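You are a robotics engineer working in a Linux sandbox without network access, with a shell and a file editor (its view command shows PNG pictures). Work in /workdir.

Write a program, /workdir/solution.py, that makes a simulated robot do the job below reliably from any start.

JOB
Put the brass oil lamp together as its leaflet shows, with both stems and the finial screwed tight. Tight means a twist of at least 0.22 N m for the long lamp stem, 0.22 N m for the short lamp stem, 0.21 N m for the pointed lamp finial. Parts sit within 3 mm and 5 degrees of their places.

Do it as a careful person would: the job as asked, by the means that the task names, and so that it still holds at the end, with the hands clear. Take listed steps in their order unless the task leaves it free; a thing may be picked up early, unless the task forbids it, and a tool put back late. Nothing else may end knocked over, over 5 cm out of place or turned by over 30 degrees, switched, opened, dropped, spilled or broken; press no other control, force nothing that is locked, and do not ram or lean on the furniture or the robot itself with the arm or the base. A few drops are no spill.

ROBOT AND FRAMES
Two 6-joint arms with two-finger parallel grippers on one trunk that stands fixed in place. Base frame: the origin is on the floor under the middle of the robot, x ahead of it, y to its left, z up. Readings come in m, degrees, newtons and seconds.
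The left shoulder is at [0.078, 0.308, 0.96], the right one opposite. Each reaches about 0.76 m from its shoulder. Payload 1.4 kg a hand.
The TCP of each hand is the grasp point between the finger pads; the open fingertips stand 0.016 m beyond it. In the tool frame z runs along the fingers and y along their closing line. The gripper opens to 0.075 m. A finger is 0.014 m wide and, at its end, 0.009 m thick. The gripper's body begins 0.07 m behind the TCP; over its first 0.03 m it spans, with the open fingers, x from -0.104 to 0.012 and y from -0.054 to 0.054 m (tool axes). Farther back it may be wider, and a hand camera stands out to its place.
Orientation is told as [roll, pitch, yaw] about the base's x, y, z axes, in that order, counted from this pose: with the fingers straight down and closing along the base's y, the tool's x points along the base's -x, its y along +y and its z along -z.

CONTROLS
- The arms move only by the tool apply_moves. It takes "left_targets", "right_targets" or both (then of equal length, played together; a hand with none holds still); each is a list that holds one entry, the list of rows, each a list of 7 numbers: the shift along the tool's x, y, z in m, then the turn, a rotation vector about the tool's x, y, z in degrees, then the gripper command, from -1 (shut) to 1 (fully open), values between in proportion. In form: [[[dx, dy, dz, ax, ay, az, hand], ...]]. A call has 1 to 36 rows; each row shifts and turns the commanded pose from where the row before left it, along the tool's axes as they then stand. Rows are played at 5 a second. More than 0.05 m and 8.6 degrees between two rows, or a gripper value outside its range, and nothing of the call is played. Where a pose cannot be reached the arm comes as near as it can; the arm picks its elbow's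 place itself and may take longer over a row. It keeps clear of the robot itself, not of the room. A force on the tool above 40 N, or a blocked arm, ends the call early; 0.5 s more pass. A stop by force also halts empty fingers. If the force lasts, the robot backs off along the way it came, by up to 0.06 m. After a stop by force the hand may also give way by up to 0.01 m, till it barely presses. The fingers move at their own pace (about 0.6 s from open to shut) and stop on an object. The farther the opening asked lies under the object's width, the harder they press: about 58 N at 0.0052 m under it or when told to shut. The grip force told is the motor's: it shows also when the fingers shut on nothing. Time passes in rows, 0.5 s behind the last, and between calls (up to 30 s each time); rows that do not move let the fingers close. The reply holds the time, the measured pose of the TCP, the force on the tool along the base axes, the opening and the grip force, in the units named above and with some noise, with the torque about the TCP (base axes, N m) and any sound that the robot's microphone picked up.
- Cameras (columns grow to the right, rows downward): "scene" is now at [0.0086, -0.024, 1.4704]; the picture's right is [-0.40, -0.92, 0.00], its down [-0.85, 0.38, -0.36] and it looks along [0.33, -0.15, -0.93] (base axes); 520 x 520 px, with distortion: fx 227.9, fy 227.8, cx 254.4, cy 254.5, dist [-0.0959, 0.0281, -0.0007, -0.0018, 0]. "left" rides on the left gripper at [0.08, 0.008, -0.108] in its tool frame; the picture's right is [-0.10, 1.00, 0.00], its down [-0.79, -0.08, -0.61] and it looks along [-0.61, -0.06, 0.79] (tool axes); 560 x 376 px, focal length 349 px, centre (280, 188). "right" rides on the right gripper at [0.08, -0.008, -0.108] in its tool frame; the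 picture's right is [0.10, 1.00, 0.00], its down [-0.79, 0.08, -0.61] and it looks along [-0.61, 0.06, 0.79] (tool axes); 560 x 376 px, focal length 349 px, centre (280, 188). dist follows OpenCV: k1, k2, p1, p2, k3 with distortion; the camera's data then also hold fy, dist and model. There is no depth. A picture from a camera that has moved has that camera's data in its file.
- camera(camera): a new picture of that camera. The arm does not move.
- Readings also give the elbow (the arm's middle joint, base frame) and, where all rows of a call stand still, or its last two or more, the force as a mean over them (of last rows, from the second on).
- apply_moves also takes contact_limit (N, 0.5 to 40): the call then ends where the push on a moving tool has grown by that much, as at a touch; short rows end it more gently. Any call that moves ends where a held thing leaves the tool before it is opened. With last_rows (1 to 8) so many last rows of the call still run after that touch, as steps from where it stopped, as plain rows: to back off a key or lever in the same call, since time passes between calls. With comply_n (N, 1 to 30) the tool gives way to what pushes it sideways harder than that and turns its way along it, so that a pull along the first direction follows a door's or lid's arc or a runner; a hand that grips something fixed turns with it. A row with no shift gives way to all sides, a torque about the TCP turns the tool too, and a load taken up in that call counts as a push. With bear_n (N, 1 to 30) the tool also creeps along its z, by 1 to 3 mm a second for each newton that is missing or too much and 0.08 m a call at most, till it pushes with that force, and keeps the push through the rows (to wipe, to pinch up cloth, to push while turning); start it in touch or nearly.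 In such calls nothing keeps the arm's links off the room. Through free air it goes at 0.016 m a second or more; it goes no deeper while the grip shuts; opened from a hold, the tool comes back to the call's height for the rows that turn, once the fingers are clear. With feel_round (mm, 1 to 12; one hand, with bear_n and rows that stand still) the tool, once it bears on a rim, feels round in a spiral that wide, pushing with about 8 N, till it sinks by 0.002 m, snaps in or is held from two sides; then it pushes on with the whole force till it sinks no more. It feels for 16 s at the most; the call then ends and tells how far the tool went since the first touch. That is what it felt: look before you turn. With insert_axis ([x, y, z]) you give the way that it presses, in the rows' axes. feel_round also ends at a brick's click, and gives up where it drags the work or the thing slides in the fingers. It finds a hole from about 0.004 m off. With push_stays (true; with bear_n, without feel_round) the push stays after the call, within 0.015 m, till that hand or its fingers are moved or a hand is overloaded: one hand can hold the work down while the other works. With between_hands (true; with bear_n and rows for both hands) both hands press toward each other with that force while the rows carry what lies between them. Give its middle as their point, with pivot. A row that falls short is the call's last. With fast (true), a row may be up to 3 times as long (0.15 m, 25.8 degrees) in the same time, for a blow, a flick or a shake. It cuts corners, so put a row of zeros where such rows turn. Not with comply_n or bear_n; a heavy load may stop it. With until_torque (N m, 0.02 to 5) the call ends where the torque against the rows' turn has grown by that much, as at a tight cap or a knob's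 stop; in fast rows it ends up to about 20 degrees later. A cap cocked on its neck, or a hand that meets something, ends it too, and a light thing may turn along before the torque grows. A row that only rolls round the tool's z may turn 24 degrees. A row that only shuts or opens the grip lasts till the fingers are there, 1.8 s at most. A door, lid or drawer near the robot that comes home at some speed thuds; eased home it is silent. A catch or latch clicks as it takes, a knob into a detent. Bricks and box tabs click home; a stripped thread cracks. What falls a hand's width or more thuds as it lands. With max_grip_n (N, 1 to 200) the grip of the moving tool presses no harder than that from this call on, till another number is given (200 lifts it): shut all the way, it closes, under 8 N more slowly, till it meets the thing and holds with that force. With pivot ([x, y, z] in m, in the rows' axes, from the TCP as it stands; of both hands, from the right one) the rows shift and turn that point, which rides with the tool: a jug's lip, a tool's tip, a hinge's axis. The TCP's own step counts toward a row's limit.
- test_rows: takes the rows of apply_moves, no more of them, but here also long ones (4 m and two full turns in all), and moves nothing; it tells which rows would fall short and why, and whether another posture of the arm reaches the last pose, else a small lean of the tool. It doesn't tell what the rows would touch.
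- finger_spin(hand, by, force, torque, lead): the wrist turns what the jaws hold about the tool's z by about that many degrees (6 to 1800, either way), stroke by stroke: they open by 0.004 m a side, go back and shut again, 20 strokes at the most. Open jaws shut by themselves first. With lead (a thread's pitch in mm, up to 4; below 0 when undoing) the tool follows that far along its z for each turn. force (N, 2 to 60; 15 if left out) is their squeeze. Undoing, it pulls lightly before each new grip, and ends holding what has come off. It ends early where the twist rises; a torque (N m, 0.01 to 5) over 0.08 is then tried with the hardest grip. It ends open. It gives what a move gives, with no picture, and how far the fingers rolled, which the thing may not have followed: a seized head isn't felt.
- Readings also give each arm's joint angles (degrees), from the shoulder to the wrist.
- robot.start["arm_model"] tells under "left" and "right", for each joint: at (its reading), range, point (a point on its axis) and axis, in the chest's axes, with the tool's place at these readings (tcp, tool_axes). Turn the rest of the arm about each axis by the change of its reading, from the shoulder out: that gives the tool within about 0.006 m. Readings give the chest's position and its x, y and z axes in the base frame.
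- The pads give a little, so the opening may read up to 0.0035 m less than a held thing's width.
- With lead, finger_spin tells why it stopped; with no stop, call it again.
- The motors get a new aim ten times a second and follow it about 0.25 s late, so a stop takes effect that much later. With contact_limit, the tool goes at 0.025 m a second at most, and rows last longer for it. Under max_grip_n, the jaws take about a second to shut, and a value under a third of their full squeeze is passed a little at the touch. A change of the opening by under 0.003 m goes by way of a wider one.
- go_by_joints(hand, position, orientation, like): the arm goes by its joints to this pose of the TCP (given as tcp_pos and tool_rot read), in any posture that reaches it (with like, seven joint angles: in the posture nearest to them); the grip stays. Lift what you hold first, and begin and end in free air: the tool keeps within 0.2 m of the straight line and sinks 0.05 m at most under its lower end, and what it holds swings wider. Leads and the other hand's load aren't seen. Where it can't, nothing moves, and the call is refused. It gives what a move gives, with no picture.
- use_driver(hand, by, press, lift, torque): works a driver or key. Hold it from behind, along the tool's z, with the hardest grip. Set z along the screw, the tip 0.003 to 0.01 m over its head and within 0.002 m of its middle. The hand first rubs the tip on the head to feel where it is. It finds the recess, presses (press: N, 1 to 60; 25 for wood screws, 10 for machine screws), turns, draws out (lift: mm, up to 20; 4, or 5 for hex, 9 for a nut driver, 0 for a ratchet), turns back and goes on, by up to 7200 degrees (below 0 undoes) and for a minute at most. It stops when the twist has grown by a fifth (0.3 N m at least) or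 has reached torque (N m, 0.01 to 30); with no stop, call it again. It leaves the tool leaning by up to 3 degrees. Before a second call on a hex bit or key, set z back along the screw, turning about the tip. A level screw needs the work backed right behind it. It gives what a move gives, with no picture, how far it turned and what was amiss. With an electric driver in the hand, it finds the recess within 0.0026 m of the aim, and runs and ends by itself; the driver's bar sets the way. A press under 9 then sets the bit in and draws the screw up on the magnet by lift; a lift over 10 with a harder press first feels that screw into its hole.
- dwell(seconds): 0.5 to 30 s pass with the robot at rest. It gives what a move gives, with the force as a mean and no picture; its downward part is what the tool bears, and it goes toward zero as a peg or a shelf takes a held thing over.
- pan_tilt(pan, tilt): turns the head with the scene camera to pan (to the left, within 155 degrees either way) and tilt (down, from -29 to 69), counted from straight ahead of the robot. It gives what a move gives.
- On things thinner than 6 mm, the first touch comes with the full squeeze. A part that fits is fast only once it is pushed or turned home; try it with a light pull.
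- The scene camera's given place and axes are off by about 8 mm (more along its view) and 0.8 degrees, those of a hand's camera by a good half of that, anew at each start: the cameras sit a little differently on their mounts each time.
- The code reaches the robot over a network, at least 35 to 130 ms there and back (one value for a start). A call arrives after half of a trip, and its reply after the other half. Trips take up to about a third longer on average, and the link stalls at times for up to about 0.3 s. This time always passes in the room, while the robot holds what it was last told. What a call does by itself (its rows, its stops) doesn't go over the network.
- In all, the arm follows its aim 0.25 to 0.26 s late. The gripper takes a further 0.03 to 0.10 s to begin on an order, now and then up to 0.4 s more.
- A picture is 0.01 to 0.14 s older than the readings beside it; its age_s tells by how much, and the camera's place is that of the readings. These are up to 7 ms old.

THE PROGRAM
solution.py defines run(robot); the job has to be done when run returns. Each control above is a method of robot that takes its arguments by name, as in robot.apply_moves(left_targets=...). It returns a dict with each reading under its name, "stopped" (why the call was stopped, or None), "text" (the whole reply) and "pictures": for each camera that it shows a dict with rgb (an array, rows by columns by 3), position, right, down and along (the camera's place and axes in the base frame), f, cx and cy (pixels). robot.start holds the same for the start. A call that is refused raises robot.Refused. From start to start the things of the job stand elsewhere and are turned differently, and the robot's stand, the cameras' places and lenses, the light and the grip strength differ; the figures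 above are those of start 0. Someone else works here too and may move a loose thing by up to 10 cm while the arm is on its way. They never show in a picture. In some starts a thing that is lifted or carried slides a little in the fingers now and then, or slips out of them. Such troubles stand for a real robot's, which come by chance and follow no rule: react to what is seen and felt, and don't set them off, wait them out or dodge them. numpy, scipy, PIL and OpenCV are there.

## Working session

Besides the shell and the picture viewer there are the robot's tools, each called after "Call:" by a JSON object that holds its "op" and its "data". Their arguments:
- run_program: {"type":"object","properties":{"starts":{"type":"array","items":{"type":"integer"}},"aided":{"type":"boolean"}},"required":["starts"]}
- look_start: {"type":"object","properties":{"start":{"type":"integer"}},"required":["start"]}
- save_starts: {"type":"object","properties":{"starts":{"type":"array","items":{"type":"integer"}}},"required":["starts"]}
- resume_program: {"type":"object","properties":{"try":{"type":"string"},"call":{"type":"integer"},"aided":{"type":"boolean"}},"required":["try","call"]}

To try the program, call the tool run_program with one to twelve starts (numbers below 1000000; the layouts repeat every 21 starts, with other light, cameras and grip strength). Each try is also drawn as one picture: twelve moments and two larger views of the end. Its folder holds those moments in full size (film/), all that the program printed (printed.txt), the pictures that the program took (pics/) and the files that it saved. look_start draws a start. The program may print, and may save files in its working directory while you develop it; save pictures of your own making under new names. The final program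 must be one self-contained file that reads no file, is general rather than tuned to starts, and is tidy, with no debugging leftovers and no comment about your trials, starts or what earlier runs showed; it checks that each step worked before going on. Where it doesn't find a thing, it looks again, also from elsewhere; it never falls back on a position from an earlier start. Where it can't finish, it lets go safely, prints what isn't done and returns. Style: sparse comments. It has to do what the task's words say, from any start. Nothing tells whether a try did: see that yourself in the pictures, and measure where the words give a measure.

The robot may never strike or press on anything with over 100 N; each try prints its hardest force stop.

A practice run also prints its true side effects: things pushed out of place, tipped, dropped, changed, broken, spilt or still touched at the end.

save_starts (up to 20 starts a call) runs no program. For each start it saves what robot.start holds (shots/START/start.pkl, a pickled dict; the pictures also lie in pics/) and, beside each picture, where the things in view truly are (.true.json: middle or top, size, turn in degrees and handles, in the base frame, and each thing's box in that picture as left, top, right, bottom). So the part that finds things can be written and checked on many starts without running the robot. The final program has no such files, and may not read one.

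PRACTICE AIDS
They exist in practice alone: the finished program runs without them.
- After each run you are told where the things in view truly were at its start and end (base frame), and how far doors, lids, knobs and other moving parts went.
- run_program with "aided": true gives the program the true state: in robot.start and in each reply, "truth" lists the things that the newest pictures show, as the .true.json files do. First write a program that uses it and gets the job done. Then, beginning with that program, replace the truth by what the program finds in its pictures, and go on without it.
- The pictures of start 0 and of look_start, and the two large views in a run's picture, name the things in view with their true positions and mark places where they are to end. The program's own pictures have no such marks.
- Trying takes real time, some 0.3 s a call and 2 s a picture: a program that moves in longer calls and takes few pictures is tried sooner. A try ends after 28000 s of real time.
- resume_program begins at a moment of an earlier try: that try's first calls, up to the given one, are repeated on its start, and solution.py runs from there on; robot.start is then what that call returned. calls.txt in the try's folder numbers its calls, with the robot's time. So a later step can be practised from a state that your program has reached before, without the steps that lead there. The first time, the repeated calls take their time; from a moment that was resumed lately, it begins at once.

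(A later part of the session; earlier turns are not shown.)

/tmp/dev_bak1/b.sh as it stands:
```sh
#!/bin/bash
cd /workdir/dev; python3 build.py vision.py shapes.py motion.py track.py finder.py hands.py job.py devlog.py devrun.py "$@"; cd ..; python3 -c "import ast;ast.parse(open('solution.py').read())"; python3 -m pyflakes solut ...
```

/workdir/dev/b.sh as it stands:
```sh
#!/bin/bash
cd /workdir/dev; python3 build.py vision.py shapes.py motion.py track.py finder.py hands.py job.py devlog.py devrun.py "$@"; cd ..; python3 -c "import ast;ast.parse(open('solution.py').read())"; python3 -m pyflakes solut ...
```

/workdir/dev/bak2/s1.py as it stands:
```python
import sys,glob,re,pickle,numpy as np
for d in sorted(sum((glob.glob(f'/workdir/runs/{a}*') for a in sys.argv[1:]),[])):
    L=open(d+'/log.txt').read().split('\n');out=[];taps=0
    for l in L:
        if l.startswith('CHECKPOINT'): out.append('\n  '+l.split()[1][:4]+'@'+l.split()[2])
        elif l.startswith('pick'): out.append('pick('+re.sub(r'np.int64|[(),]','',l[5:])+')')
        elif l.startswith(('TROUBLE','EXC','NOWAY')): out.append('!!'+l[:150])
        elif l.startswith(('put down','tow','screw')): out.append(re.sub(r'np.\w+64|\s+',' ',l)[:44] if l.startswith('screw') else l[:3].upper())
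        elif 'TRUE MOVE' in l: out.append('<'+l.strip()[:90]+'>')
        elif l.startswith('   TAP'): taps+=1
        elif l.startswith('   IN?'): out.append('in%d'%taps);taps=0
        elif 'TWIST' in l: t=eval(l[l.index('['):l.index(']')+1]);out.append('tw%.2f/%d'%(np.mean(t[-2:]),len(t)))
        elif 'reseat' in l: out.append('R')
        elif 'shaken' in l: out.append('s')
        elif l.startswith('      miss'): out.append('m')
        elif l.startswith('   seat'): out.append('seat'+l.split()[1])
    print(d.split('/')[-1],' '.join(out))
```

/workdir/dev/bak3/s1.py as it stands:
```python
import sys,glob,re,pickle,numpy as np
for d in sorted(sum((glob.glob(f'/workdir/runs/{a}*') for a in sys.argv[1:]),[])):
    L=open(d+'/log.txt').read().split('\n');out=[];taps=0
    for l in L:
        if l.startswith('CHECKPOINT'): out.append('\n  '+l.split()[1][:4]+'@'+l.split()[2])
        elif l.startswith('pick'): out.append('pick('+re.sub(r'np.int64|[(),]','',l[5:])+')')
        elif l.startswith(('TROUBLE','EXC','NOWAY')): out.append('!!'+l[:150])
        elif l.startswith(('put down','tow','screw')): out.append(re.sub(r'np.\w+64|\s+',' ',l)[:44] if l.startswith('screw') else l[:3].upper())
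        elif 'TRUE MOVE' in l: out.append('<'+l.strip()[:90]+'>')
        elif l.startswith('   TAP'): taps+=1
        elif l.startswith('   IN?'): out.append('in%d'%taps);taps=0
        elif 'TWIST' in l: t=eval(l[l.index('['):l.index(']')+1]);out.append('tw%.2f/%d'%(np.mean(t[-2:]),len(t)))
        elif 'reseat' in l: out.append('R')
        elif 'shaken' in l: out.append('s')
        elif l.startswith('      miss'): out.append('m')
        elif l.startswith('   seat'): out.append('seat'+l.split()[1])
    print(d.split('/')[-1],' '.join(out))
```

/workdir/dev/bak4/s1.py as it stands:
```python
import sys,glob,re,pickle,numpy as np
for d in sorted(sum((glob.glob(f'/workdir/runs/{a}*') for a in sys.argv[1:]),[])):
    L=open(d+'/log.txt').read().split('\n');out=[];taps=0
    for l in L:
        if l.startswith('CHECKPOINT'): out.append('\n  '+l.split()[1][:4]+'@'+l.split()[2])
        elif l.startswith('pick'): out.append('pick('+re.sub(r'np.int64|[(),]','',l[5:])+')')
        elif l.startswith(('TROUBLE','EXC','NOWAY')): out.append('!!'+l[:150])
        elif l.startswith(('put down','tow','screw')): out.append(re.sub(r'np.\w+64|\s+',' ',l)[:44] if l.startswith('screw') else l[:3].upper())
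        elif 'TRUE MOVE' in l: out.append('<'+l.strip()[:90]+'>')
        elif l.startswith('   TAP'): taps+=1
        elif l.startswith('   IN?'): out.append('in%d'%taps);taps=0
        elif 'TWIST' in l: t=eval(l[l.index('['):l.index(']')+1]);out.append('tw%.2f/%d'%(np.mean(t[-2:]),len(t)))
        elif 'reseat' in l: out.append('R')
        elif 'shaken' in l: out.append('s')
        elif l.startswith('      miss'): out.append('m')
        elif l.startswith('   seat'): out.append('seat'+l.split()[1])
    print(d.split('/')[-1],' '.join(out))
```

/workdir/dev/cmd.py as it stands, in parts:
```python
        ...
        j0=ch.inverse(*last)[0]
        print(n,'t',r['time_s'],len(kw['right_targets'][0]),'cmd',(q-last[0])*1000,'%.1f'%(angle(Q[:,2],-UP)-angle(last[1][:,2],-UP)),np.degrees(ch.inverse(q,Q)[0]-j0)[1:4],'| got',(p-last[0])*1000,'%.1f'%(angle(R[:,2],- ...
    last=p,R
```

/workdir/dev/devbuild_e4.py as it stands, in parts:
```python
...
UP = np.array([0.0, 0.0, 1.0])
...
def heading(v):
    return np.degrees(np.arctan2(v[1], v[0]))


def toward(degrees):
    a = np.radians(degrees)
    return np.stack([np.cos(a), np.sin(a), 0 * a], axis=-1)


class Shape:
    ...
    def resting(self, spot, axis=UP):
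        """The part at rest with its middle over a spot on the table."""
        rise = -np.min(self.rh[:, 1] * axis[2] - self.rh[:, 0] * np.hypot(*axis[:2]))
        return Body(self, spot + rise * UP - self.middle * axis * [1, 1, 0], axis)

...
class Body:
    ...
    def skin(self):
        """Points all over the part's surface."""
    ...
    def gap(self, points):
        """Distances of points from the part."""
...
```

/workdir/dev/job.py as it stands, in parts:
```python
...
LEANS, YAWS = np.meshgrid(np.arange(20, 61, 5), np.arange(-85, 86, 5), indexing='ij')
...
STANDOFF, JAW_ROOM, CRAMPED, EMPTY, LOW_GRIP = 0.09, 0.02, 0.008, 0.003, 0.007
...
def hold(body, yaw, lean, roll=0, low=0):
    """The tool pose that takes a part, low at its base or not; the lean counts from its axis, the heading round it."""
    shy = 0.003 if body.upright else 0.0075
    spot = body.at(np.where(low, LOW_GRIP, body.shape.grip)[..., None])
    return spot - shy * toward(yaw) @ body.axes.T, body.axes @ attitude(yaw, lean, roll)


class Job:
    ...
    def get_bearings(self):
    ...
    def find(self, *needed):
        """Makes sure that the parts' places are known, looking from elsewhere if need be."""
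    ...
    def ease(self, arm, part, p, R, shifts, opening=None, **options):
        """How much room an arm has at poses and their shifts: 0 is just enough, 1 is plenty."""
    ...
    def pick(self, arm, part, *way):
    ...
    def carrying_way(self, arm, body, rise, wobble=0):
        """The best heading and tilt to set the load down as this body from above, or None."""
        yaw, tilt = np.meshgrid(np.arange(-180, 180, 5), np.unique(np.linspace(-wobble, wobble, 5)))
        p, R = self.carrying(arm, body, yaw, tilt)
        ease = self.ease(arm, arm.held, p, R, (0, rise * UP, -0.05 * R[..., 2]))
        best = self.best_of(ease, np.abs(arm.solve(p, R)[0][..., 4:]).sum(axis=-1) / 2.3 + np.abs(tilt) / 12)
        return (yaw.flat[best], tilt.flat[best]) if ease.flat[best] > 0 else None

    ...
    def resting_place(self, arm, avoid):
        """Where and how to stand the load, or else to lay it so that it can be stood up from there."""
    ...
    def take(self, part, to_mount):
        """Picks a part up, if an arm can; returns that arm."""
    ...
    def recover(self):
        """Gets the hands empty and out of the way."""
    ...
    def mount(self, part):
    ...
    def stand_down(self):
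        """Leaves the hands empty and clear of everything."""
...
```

```bash
cd /workdir/dev; cp ../solution.py devbuild_e4.py; cp final_v2.py ../solution.py; python3 s1.py 038 | sed -E 's/screw (left|right) [-0-9. ]+/screw /g' | cut -c1-520
```

```text
038_start53 pick(short stem right -10 50) PUT <<TRUE MOVE cramped short stem [  -5. -101.   -0.]> pick(finial right 30 35) PUT <<TRUE MOVE cramped finial [-97.  28.   0.]> pick(bead right 0 25) PUT <<TRUE MOVE cramped bead [-36. 106.  -0.]> 
  drip@76 TOW <[86] TRUE MOVE round drip dish [0.733, -0.054, 0.744] [0.699, -0.038, 0.744] 0> pick(drip dish right 0 50) in1 seat0.1 
  long@117 pick(long stem left 0 25) in1 screw tw0.40/4 seat-0.3 
  bead@241 pick(bead left -25 30) in1 seat-0.4 
  shor@267 pick(short stem right 45 30) in3 screw tw0.40/6 seat-0.8 
  oil@382 pick(oil dish right 0 30) in1 seat-0.3 
  fini@411 pick(finial left 10 40) in1 screw tw0.43/14 seat-0.1
038_start54 pick(short stem right 0 25) PUT <<TRUE MOVE cramped short stem [-103.  -19.   -0.]> pick(finial right 0 40) PUT <<TRUE MOVE cramped finial [ 19. 101.  -0.]> pick(bead right 15 20) PUT <<TRUE MOVE cramped bead [-57.  97.  -0.]> 
  drip@78 pick(drip dish right 10 50) in2 m seat0.2 
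  long@105 pick(long stem right 0 25) m in1 screw tw0.39/5 seat-0.3 
  bead@203 pick(bead right -70 30) in1 seat-0.1 
  shor@228 m pick(short stem right 0 25) in1 screw tw0.41/8 seat0.4 
  oil@346 pick(oil dish right 0 30) in2 seat0.2 
  fini@375 pick(finial right -75 50) in2 screw tw0.40/7 seat0.2
038_start56 pick(short stem right 0 25) PUT <<TRUE MOVE cramped short stem [-76.  71.   0.]> pick(finial right 25 30) PUT <<TRUE MOVE cramped finial [-20.  98.  -0.]> pick(bead right -5 35) PUT !!EXC Trouble('stopped in row 9 (right hand): the held thing left the tool; the commanded pose is now the measured one') [('run', 1898), ('main', 1918), 
  exc@71
038_start61 pick(short stem right 0 25) PUT <<TRUE MOVE cramped short stem [29. 99.  0.]> pick(finial right 15 30) PUT <<TRUE MOVE cramped finial [-101.  -14.   -0.]> pick(bead right 0 25) PUT <<TRUE MOVE cramped bead [-72.  84.  -0.]> 
  drip@76 pick(drip dish right 0 40) in2 seat-0.5 
  long@103 pick(long stem right 0 25) in1 screw tw0.42/4 seat-0.5 
  bead@206 pick(bead right -70 30) in1 seat-0.0 
  shor@232 pick(short stem right 70 20) !!TROUBLE stopped in row 8 (right hand): the held thing left the tool; the commanded pose is now the measured one pick(short stem left -40 45) in1 screw tw0.40/6 seat0.5 
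  oil@366 pick(oil dish right 0 30) in1 seat0.5 
  fini@392 pick(finial right 5 35) in2 screw tw0.39/11 seat0.3
```

```bash
cd /workdir/dev; cat > e5.py <<'E'
def main(robot):
    global CRAMPED
    J = Job(robot); J.get_bearings(); rng = np.random.default_rng(); J.mount(J.parts[1])
    part = J.parts[4]; arm = J.arms['right']
    def place(arm, avoid):
        for _ in range(300):
            a = heading(J.foot.body().base - arm.chain.base) + 180 + rng.uniform(-110, 110)
            spot = J.foot.body().base + toward(a) * 0.104; spot[2] = J.sight.table
            body = part.shape.resting(spot)
            if J.sight.on_table(spot) < 0.04 or spot[0] < 0.27: continue
            if min(o.body().gap(body.skin()).min() for o in J.parts[2:] if o is not part) < 0.04: continue
            if way := J.carrying_way(arm, body, 0.03, part.shape.wobble): return body, way
        return Job.resting_place(J, arm, avoid)
    J.resting_place = place
    for k in range(14):
        try:
            J.recover(); J.find(J.foot, part); body = part.body()
            yaws = heading(body.base - arm.chain.base) + YAWS; p, R = hold(body, yaws, LEANS)
            shifts = [0.03 * UP] + [-b * R[..., 2] for b in np.linspace(0, STANDOFF, 5)]
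            J.room.leeway = 0.012; free = J.ease(arm, part, p, R, shifts); J.room.leeway = 0.003
            tight = J.ease(arm, part, p, R, shifts); J.room.leeway = 0
            ok = (free > 0.6) & (tight > 0.05) & (tight < 0.25) & (LEANS <= 40) if body.upright else np.zeros(1, bool)
            if ok.any():
                i = rng.choice(np.flatnonzero(ok)); CRAMPED = 0.008 * (k % 2); n = len(robot.calls); res = 'ok'
                try: J.pick(arm, part, yaws.flat[i], LEANS.flat[i])
                except Trouble as t: res = str(t)[:50]
                F = [np.linalg.norm(c[2]['right_force']) for c in robot.calls[n:] if 'right_force' in c[2]]
                print('narrow' if CRAMPED else 'wide', 'peak %.0f N' % max(F), res); CRAMPED = 0.008
            else:
                J.take(part, False)
        except Trouble as t: print('other', str(t)[:50])
    del J.resting_place; J.stand_down()
E
./b.sh e5.py
```

```text
(no output)
```

Call:
{"op": "run_program", "data": {"starts": [54,61], "aided": true}}

```text
start 54: the program ran to its end; ended at 423 s after 334 calls; force stops 2, the hardest at 48 N; side effects: none; picture: runs/039_start54/film.png
truly, at the start (base frame, m): lamp foot middle [0.485, -0.175, 0.773], turned -41.0 degrees; round drip dish middle [0.692, -0.136, 0.744], turned 49.0 degrees; ribbed lamp bead middle [0.402, 0.071, 0.745], turned -141.0 degrees; spouted oil dish middle [0.588, -0.293, 0.745], turned -24.0 degrees; long lamp stem middle [0.338, 0.02, 0.79], turned 7.0 degrees; short lamp stem middle [0.357, -0.082, 0.777], turned -122.0 degrees; pointed lamp finial middle [0.539, 0.008, 0.762], turned 101.0 degrees; red sweet box tuck flap middle [0.341, 0.419, 0.731], turned to -0.0 degrees (shut 90.0, open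 0.0); red sweet box left lid wing middle [0.206, 0.434, 0.731], turned to 0.0 degrees (shut 90.0, open 0.0); red sweet box lid middle [0.28, 0.358, 0.731], turned to -0.0 degrees (shut 90.0, open 0.0); red sweet box back wall middle [0.217, 0.295, 0.731], turned to -0.0 degrees (shut 90.0, open 0.0); red sweet box right lid wing middle [0.356, 0.283, 0.731], turned to 0.0 degrees (shut 90.0, open 0.0); red sweet box right back ear middle [0.298, 0.211, 0.731], turned to 0.0 degrees (shut 90.0, open 0.0); red sweet box middle [0.152, 0.23, 0.731], turned -45.0 degrees; leaflet middle [0.095, 0.738, 0.863], turned -45.0 degrees; fennel candy box middle [-0.007, 0.552, 0.739], turned -40.0 degrees
truly, at the end (base frame, m): lamp foot middle [0.485, -0.175, 0.773], turned -42.0 degrees; round drip dish middle [0.485, -0.176, 0.79], turned 33.0 degrees; ribbed lamp bead middle [0.402, 0.071, 0.745], turned -141.0 degrees; spouted oil dish middle [0.588, -0.293, 0.745], turned -24.0 degrees; long lamp stem middle [0.338, 0.02, 0.79], turned 7.0 degrees; short lamp stem middle [0.365, -0.123, 0.777], turned -151.0 degrees; pointed lamp finial middle [0.539, 0.008, 0.762], turned 101.0 degrees; red sweet box left lid wing middle [0.206, 0.434, 0.731], turned to 0.0 degrees (shut 90.0, open 0.0); red sweet box lid middle [0.28, 0.358, 0.731], turned to -0.0 degrees (shut 90.0, open 0.0); red sweet box tuck flap middle [0.341, 0.419, 0.731], turned to -0.0 degrees (shut 90.0, open 0.0); leaflet middle [0.095, 0.738, 0.863], turned -45.0 degrees; fennel candy box middle [-0.007, 0.552, 0.739], turned -40.0 degrees; red sweet box back wall middle [0.217, 0.295, 0.731], turned to -0.0 degrees (shut 90.0, open 0.0); coconut fudge bar middle [-0.078, 0.481, 0.738], turned -44.0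 degrees; red sweet box middle [0.152, 0.23, 0.731], turned -45.0 degrees; red sweet box right lid wing middle [0.356, 0.283, 0.731], turned to 0.0 degrees (shut 90.0, open 0.0)
truly, parts that move: red sweet box tuck flap turns from 90 (shut) to 0 (open) degrees: -0 at the start, -0 to -0 on the way, -0 at the end; red sweet box left lid wing turns from 90 (shut) to 0 (open) degrees: 0 at the start, 0 to 0 on the way, 0 at the end; red sweet box lid turns from 90 (shut) to 0 (open) degrees: -0 at the start, -0 to -0 on the way, -0 at the end; red sweet box back wall turns from 90 (shut) to 0 (open) degrees: -0 at the start, -0 to -0 on the way, -0 at the end; red sweet box right lid wing turns from 90 (shut) to 0 (open) degrees: 0 at the start, 0 to 0 on the way, 0 at the end; red sweet box right back ear turns from 90 (shut) to 0 (open) degrees: 0 at the start, 0 to 0 on the way, 0 at the end; red sweet box left back ear turns from 90 (shut) to 0 (open) degrees: 0 at the start, 0 to 0 on the way, 0 at the end; red sweet box left outer wall turns from 90 (shut) to 0 (open) degrees: -0 at the start, -0 to -0 on the way, -0 at the end
narrow peak 8 N ok
wide peak 7 N ok
narrow peak 7 N ok
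wide peak 28 N ok
narrow peak 17 N ok
wide peak 18 N ok
narrow peak 10 N ok
wide peak 9 N ok
narrow peak 7 N ok
wide peak 13 N ok
narrow peak 26 N stopped in row 4 (right hand): the force on the to
wide peak 28 N stopped in row 4 (right hand): the force on the to
narrow peak 7 N ok

start 61: the program ran to its end; ended at 478 s after 359 calls; force stops 0; side effects: none; picture: runs/039_start61/film.png
truly, at the start (base frame, m): lamp foot middle [0.464, -0.146, 0.773], turned 146.0 degrees; round drip dish middle [0.666, -0.175, 0.744], turned -133.0 degrees; ribbed lamp bead middle [0.362, -0.039, 0.745], turned 124.0 degrees; spouted oil dish middle [0.574, -0.294, 0.745], turned 51.0 degrees; long lamp stem middle [0.434, 0.006, 0.79], turned 165.0 degrees; short lamp stem middle [0.397, 0.085, 0.777], turned -155.0 degrees; pointed lamp finial middle [0.314, -0.11, 0.762], turned -134.0 degrees; red sweet box right inner wall middle [0.256, 0.126, 0.731], turned to 0.0 degrees (shut 90.0, open 0.0); red sweet box right wall top middle [0.231, 0.151, 0.731], turned to 0.0 degrees (shut 90.0, open 0.0); red sweet box right outer wall middle [0.206, 0.176, 0.731], turned to -0.0 degrees (shut 90.0, open 0.0); red sweet box right back ear middle [0.263, 0.247, 0.731], turned to 0.0 degrees (shut 90.0, open 0.0); red sweet box right lid wing middle [0.32, 0.319, 0.731], turned to 0.0 degrees (shut 90.0, open 0.0); red sweet box middle [0.117, 0.265, 0.731], turned -45.0 degrees; red sweet box back wall middle [0.181, 0.33, 0.731], turned to -0.0 degrees (shut 90.0, open 0.0); red sweet box lid middle [0.245, 0.393, 0.731], turned to -0.0 degrees (shut 90.0, open 0.0); leaflet middle [0.696, 0.106, 0.863], turned -38.0 degrees
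truly, at the end (base frame, m): lamp foot middle [0.464, -0.146, 0.773], turned 146.0 degrees; round drip dish middle [0.464, -0.145, 0.79], turned -114.0 degrees; ribbed lamp bead middle [0.362, -0.039, 0.745], turned 124.0 degrees; spouted oil dish middle [0.574, -0.294, 0.745], turned 51.0 degrees; long lamp stem middle [0.434, 0.006, 0.79], turned 165.0 degrees; short lamp stem middle [0.575, -0.174, 0.777], turned -41.0 degrees; pointed lamp finial middle [0.314, -0.11, 0.762], turned -134.0 degrees; red sweet box left lid wing middle [0.17, 0.469, 0.731], turned to 0.0 degrees (shut 90.0, open 0.0); red sweet box lid middle [0.245, 0.393, 0.731], turned to -0.0 degrees (shut 90.0, open 0.0); red sweet box tuck flap middle [0.306, 0.454, 0.731], turned to -0.0 degrees (shut 90.0, open 0.0); red sweet box back wall middle [0.181, 0.33, 0.731], turned to -0.0 degrees (shut 90.0, open 0.0); red sweet box right lid wing middle [0.32, 0.319, 0.731], turned to 0.0 degrees (shut 90.0, open 0.0); fennel candy box middle [-0.042, 0.587, 0.739], turned -40.0 degrees; leaflet middle [0.059, 0.773, 0.863], turned -45.0 degrees; red sweet box middle [0.117, 0.265, 0.731], turned -45.0 degrees; red sweet box right back ear middle [0.263, 0.247, 0.731], turned to 0.0 degrees (shut 90.0, open 0.0)
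truly, parts that move: red sweet box right inner wall turns from 90 (shut) to 0 (open) degrees: 0 at the start, 0 to 0 on the way, 0 at the end; red sweet box right wall top turns from 90 (shut) to 0 (open) degrees: 0 at the start, 0 to 0 on the way, 0 at the end; red sweet box right outer wall turns from 90 (shut) to 0 (open) degrees: -0 at the start, -0 to -0 on the way, -0 at the end; red sweet box right back ear turns from 90 (shut) to 0 (open) degrees: 0 at the start, 0 to 0 on the way, 0 at the end; red sweet box right lid wing turns from 90 (shut) to 0 (open) degrees: 0 at the start, 0 to 0 on the way, 0 at the end; red sweet box back wall turns from 90 (shut) to 0 (open) degrees: -0 at the start, -0 to -0 on the way, -0 at the end; red sweet box lid turns from 90 (shut) to 0 (open) degrees: -0 at the start, -0 to -0 on the way, -0 at the end; red sweet box tuck flap turns from 90 (shut) to 0 (open) degrees: -0 at the start, -0 to -0 on the way, -0 at the end
narrow peak 6 N ok
wide peak 16 N ok
narrow peak 8 N ok
wide peak 6 N ok
narrow peak 16 N ok
wide peak 11 N ok
narrow peak 6 N ok
wide peak 6 N ok
narrow peak 6 N ok
wide peak 6 N ok
narrow peak 26 N ok
wide peak 7 N ok
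narrow peak 7 N ok
```

```bash
cd /workdir/dev; cp final_v2.py ../solution.py; grep -h "room " ../runs/039_*/log.txt | tr -s ' ' | tr '\n' ';'
```

```text
 room 5.6 5.6 ; room 22.6 22.6 ; room 2.8 6.0 NARROW; room 2.4 2.4 ; room 1.4 3.6 NARROW; room 1.6 1.6 ; room 0.8 3.6 NARROW; room 2.2 2.2 ; room 1.0 2.2 ; room 1.4 1.4 ; room 1.4 4.4 NARROW; room 2.8 2.8 ; room 2.6 4.2 ; room 2.4 2.4 ; room 2.0 4.4 NARROW; room 27.5 27.5 ; room 16.6 19.6 ; room 0.8 4.6 NARROW; room 1.4 1.4 ; room 1.8 4.0 NARROW; room 1.4 1.4 ; room 1.6 4.6 NARROW; room 1.8 1.8 ; room 2.0 5.2 NARROW; room 0.8 0.8 ; room 1.6 4.8 NARROW; room 2.8 2.8 ; room 0.8 3.6 NARROW; room 2.8 2.8 ; room 2.2 4.2 NARROW;
```

```bash
cd /workdir && md5sum solution.py dev/final_v2.py && wc -l solution.py && python3 -m py_compile solution.py && grep -n "open(\|truth\|pickle\|np.load\|imwrite\|\.save(" solution.py; ls
```

```text
7727b4382754d25ee0b01fa1c2e1916d  solution.py
7727b4382754d25ee0b01fa1c2e1916d  dev/final_v2.py
1808 solution.py
__pycache__
dev
pics
runs
shots
solution.py
start0
```

```bash
cd /workdir && grep -n "#" solution.py | head -80; echo ----; grep -n "print(" solution.py; echo ----; grep -n -i "trial\|debug\|earlier run\|start 0\|start0" solution.py; ls runs | tail -5
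```

```text
406:# The edge of one finger as its hand's camera sees it, from the outer base round the tip; y counts from the pad.
1099:            gap += 3 * fingers * np.maximum(gap - 0.003, 0)  # fingertips need less room over the table
1206:    # Finding things
1296:    # Planning
1364:    # Handling
1486:    # Mounting
1607:    # Getting at things
----
1804:        print('Stopped:', trouble)
1808:    print('Not mounted: ' + ', '.join(missing) if missing else 'The lamp is put together.')
----
038_start54
038_start56
038_start61
039_start54
039_start61
```

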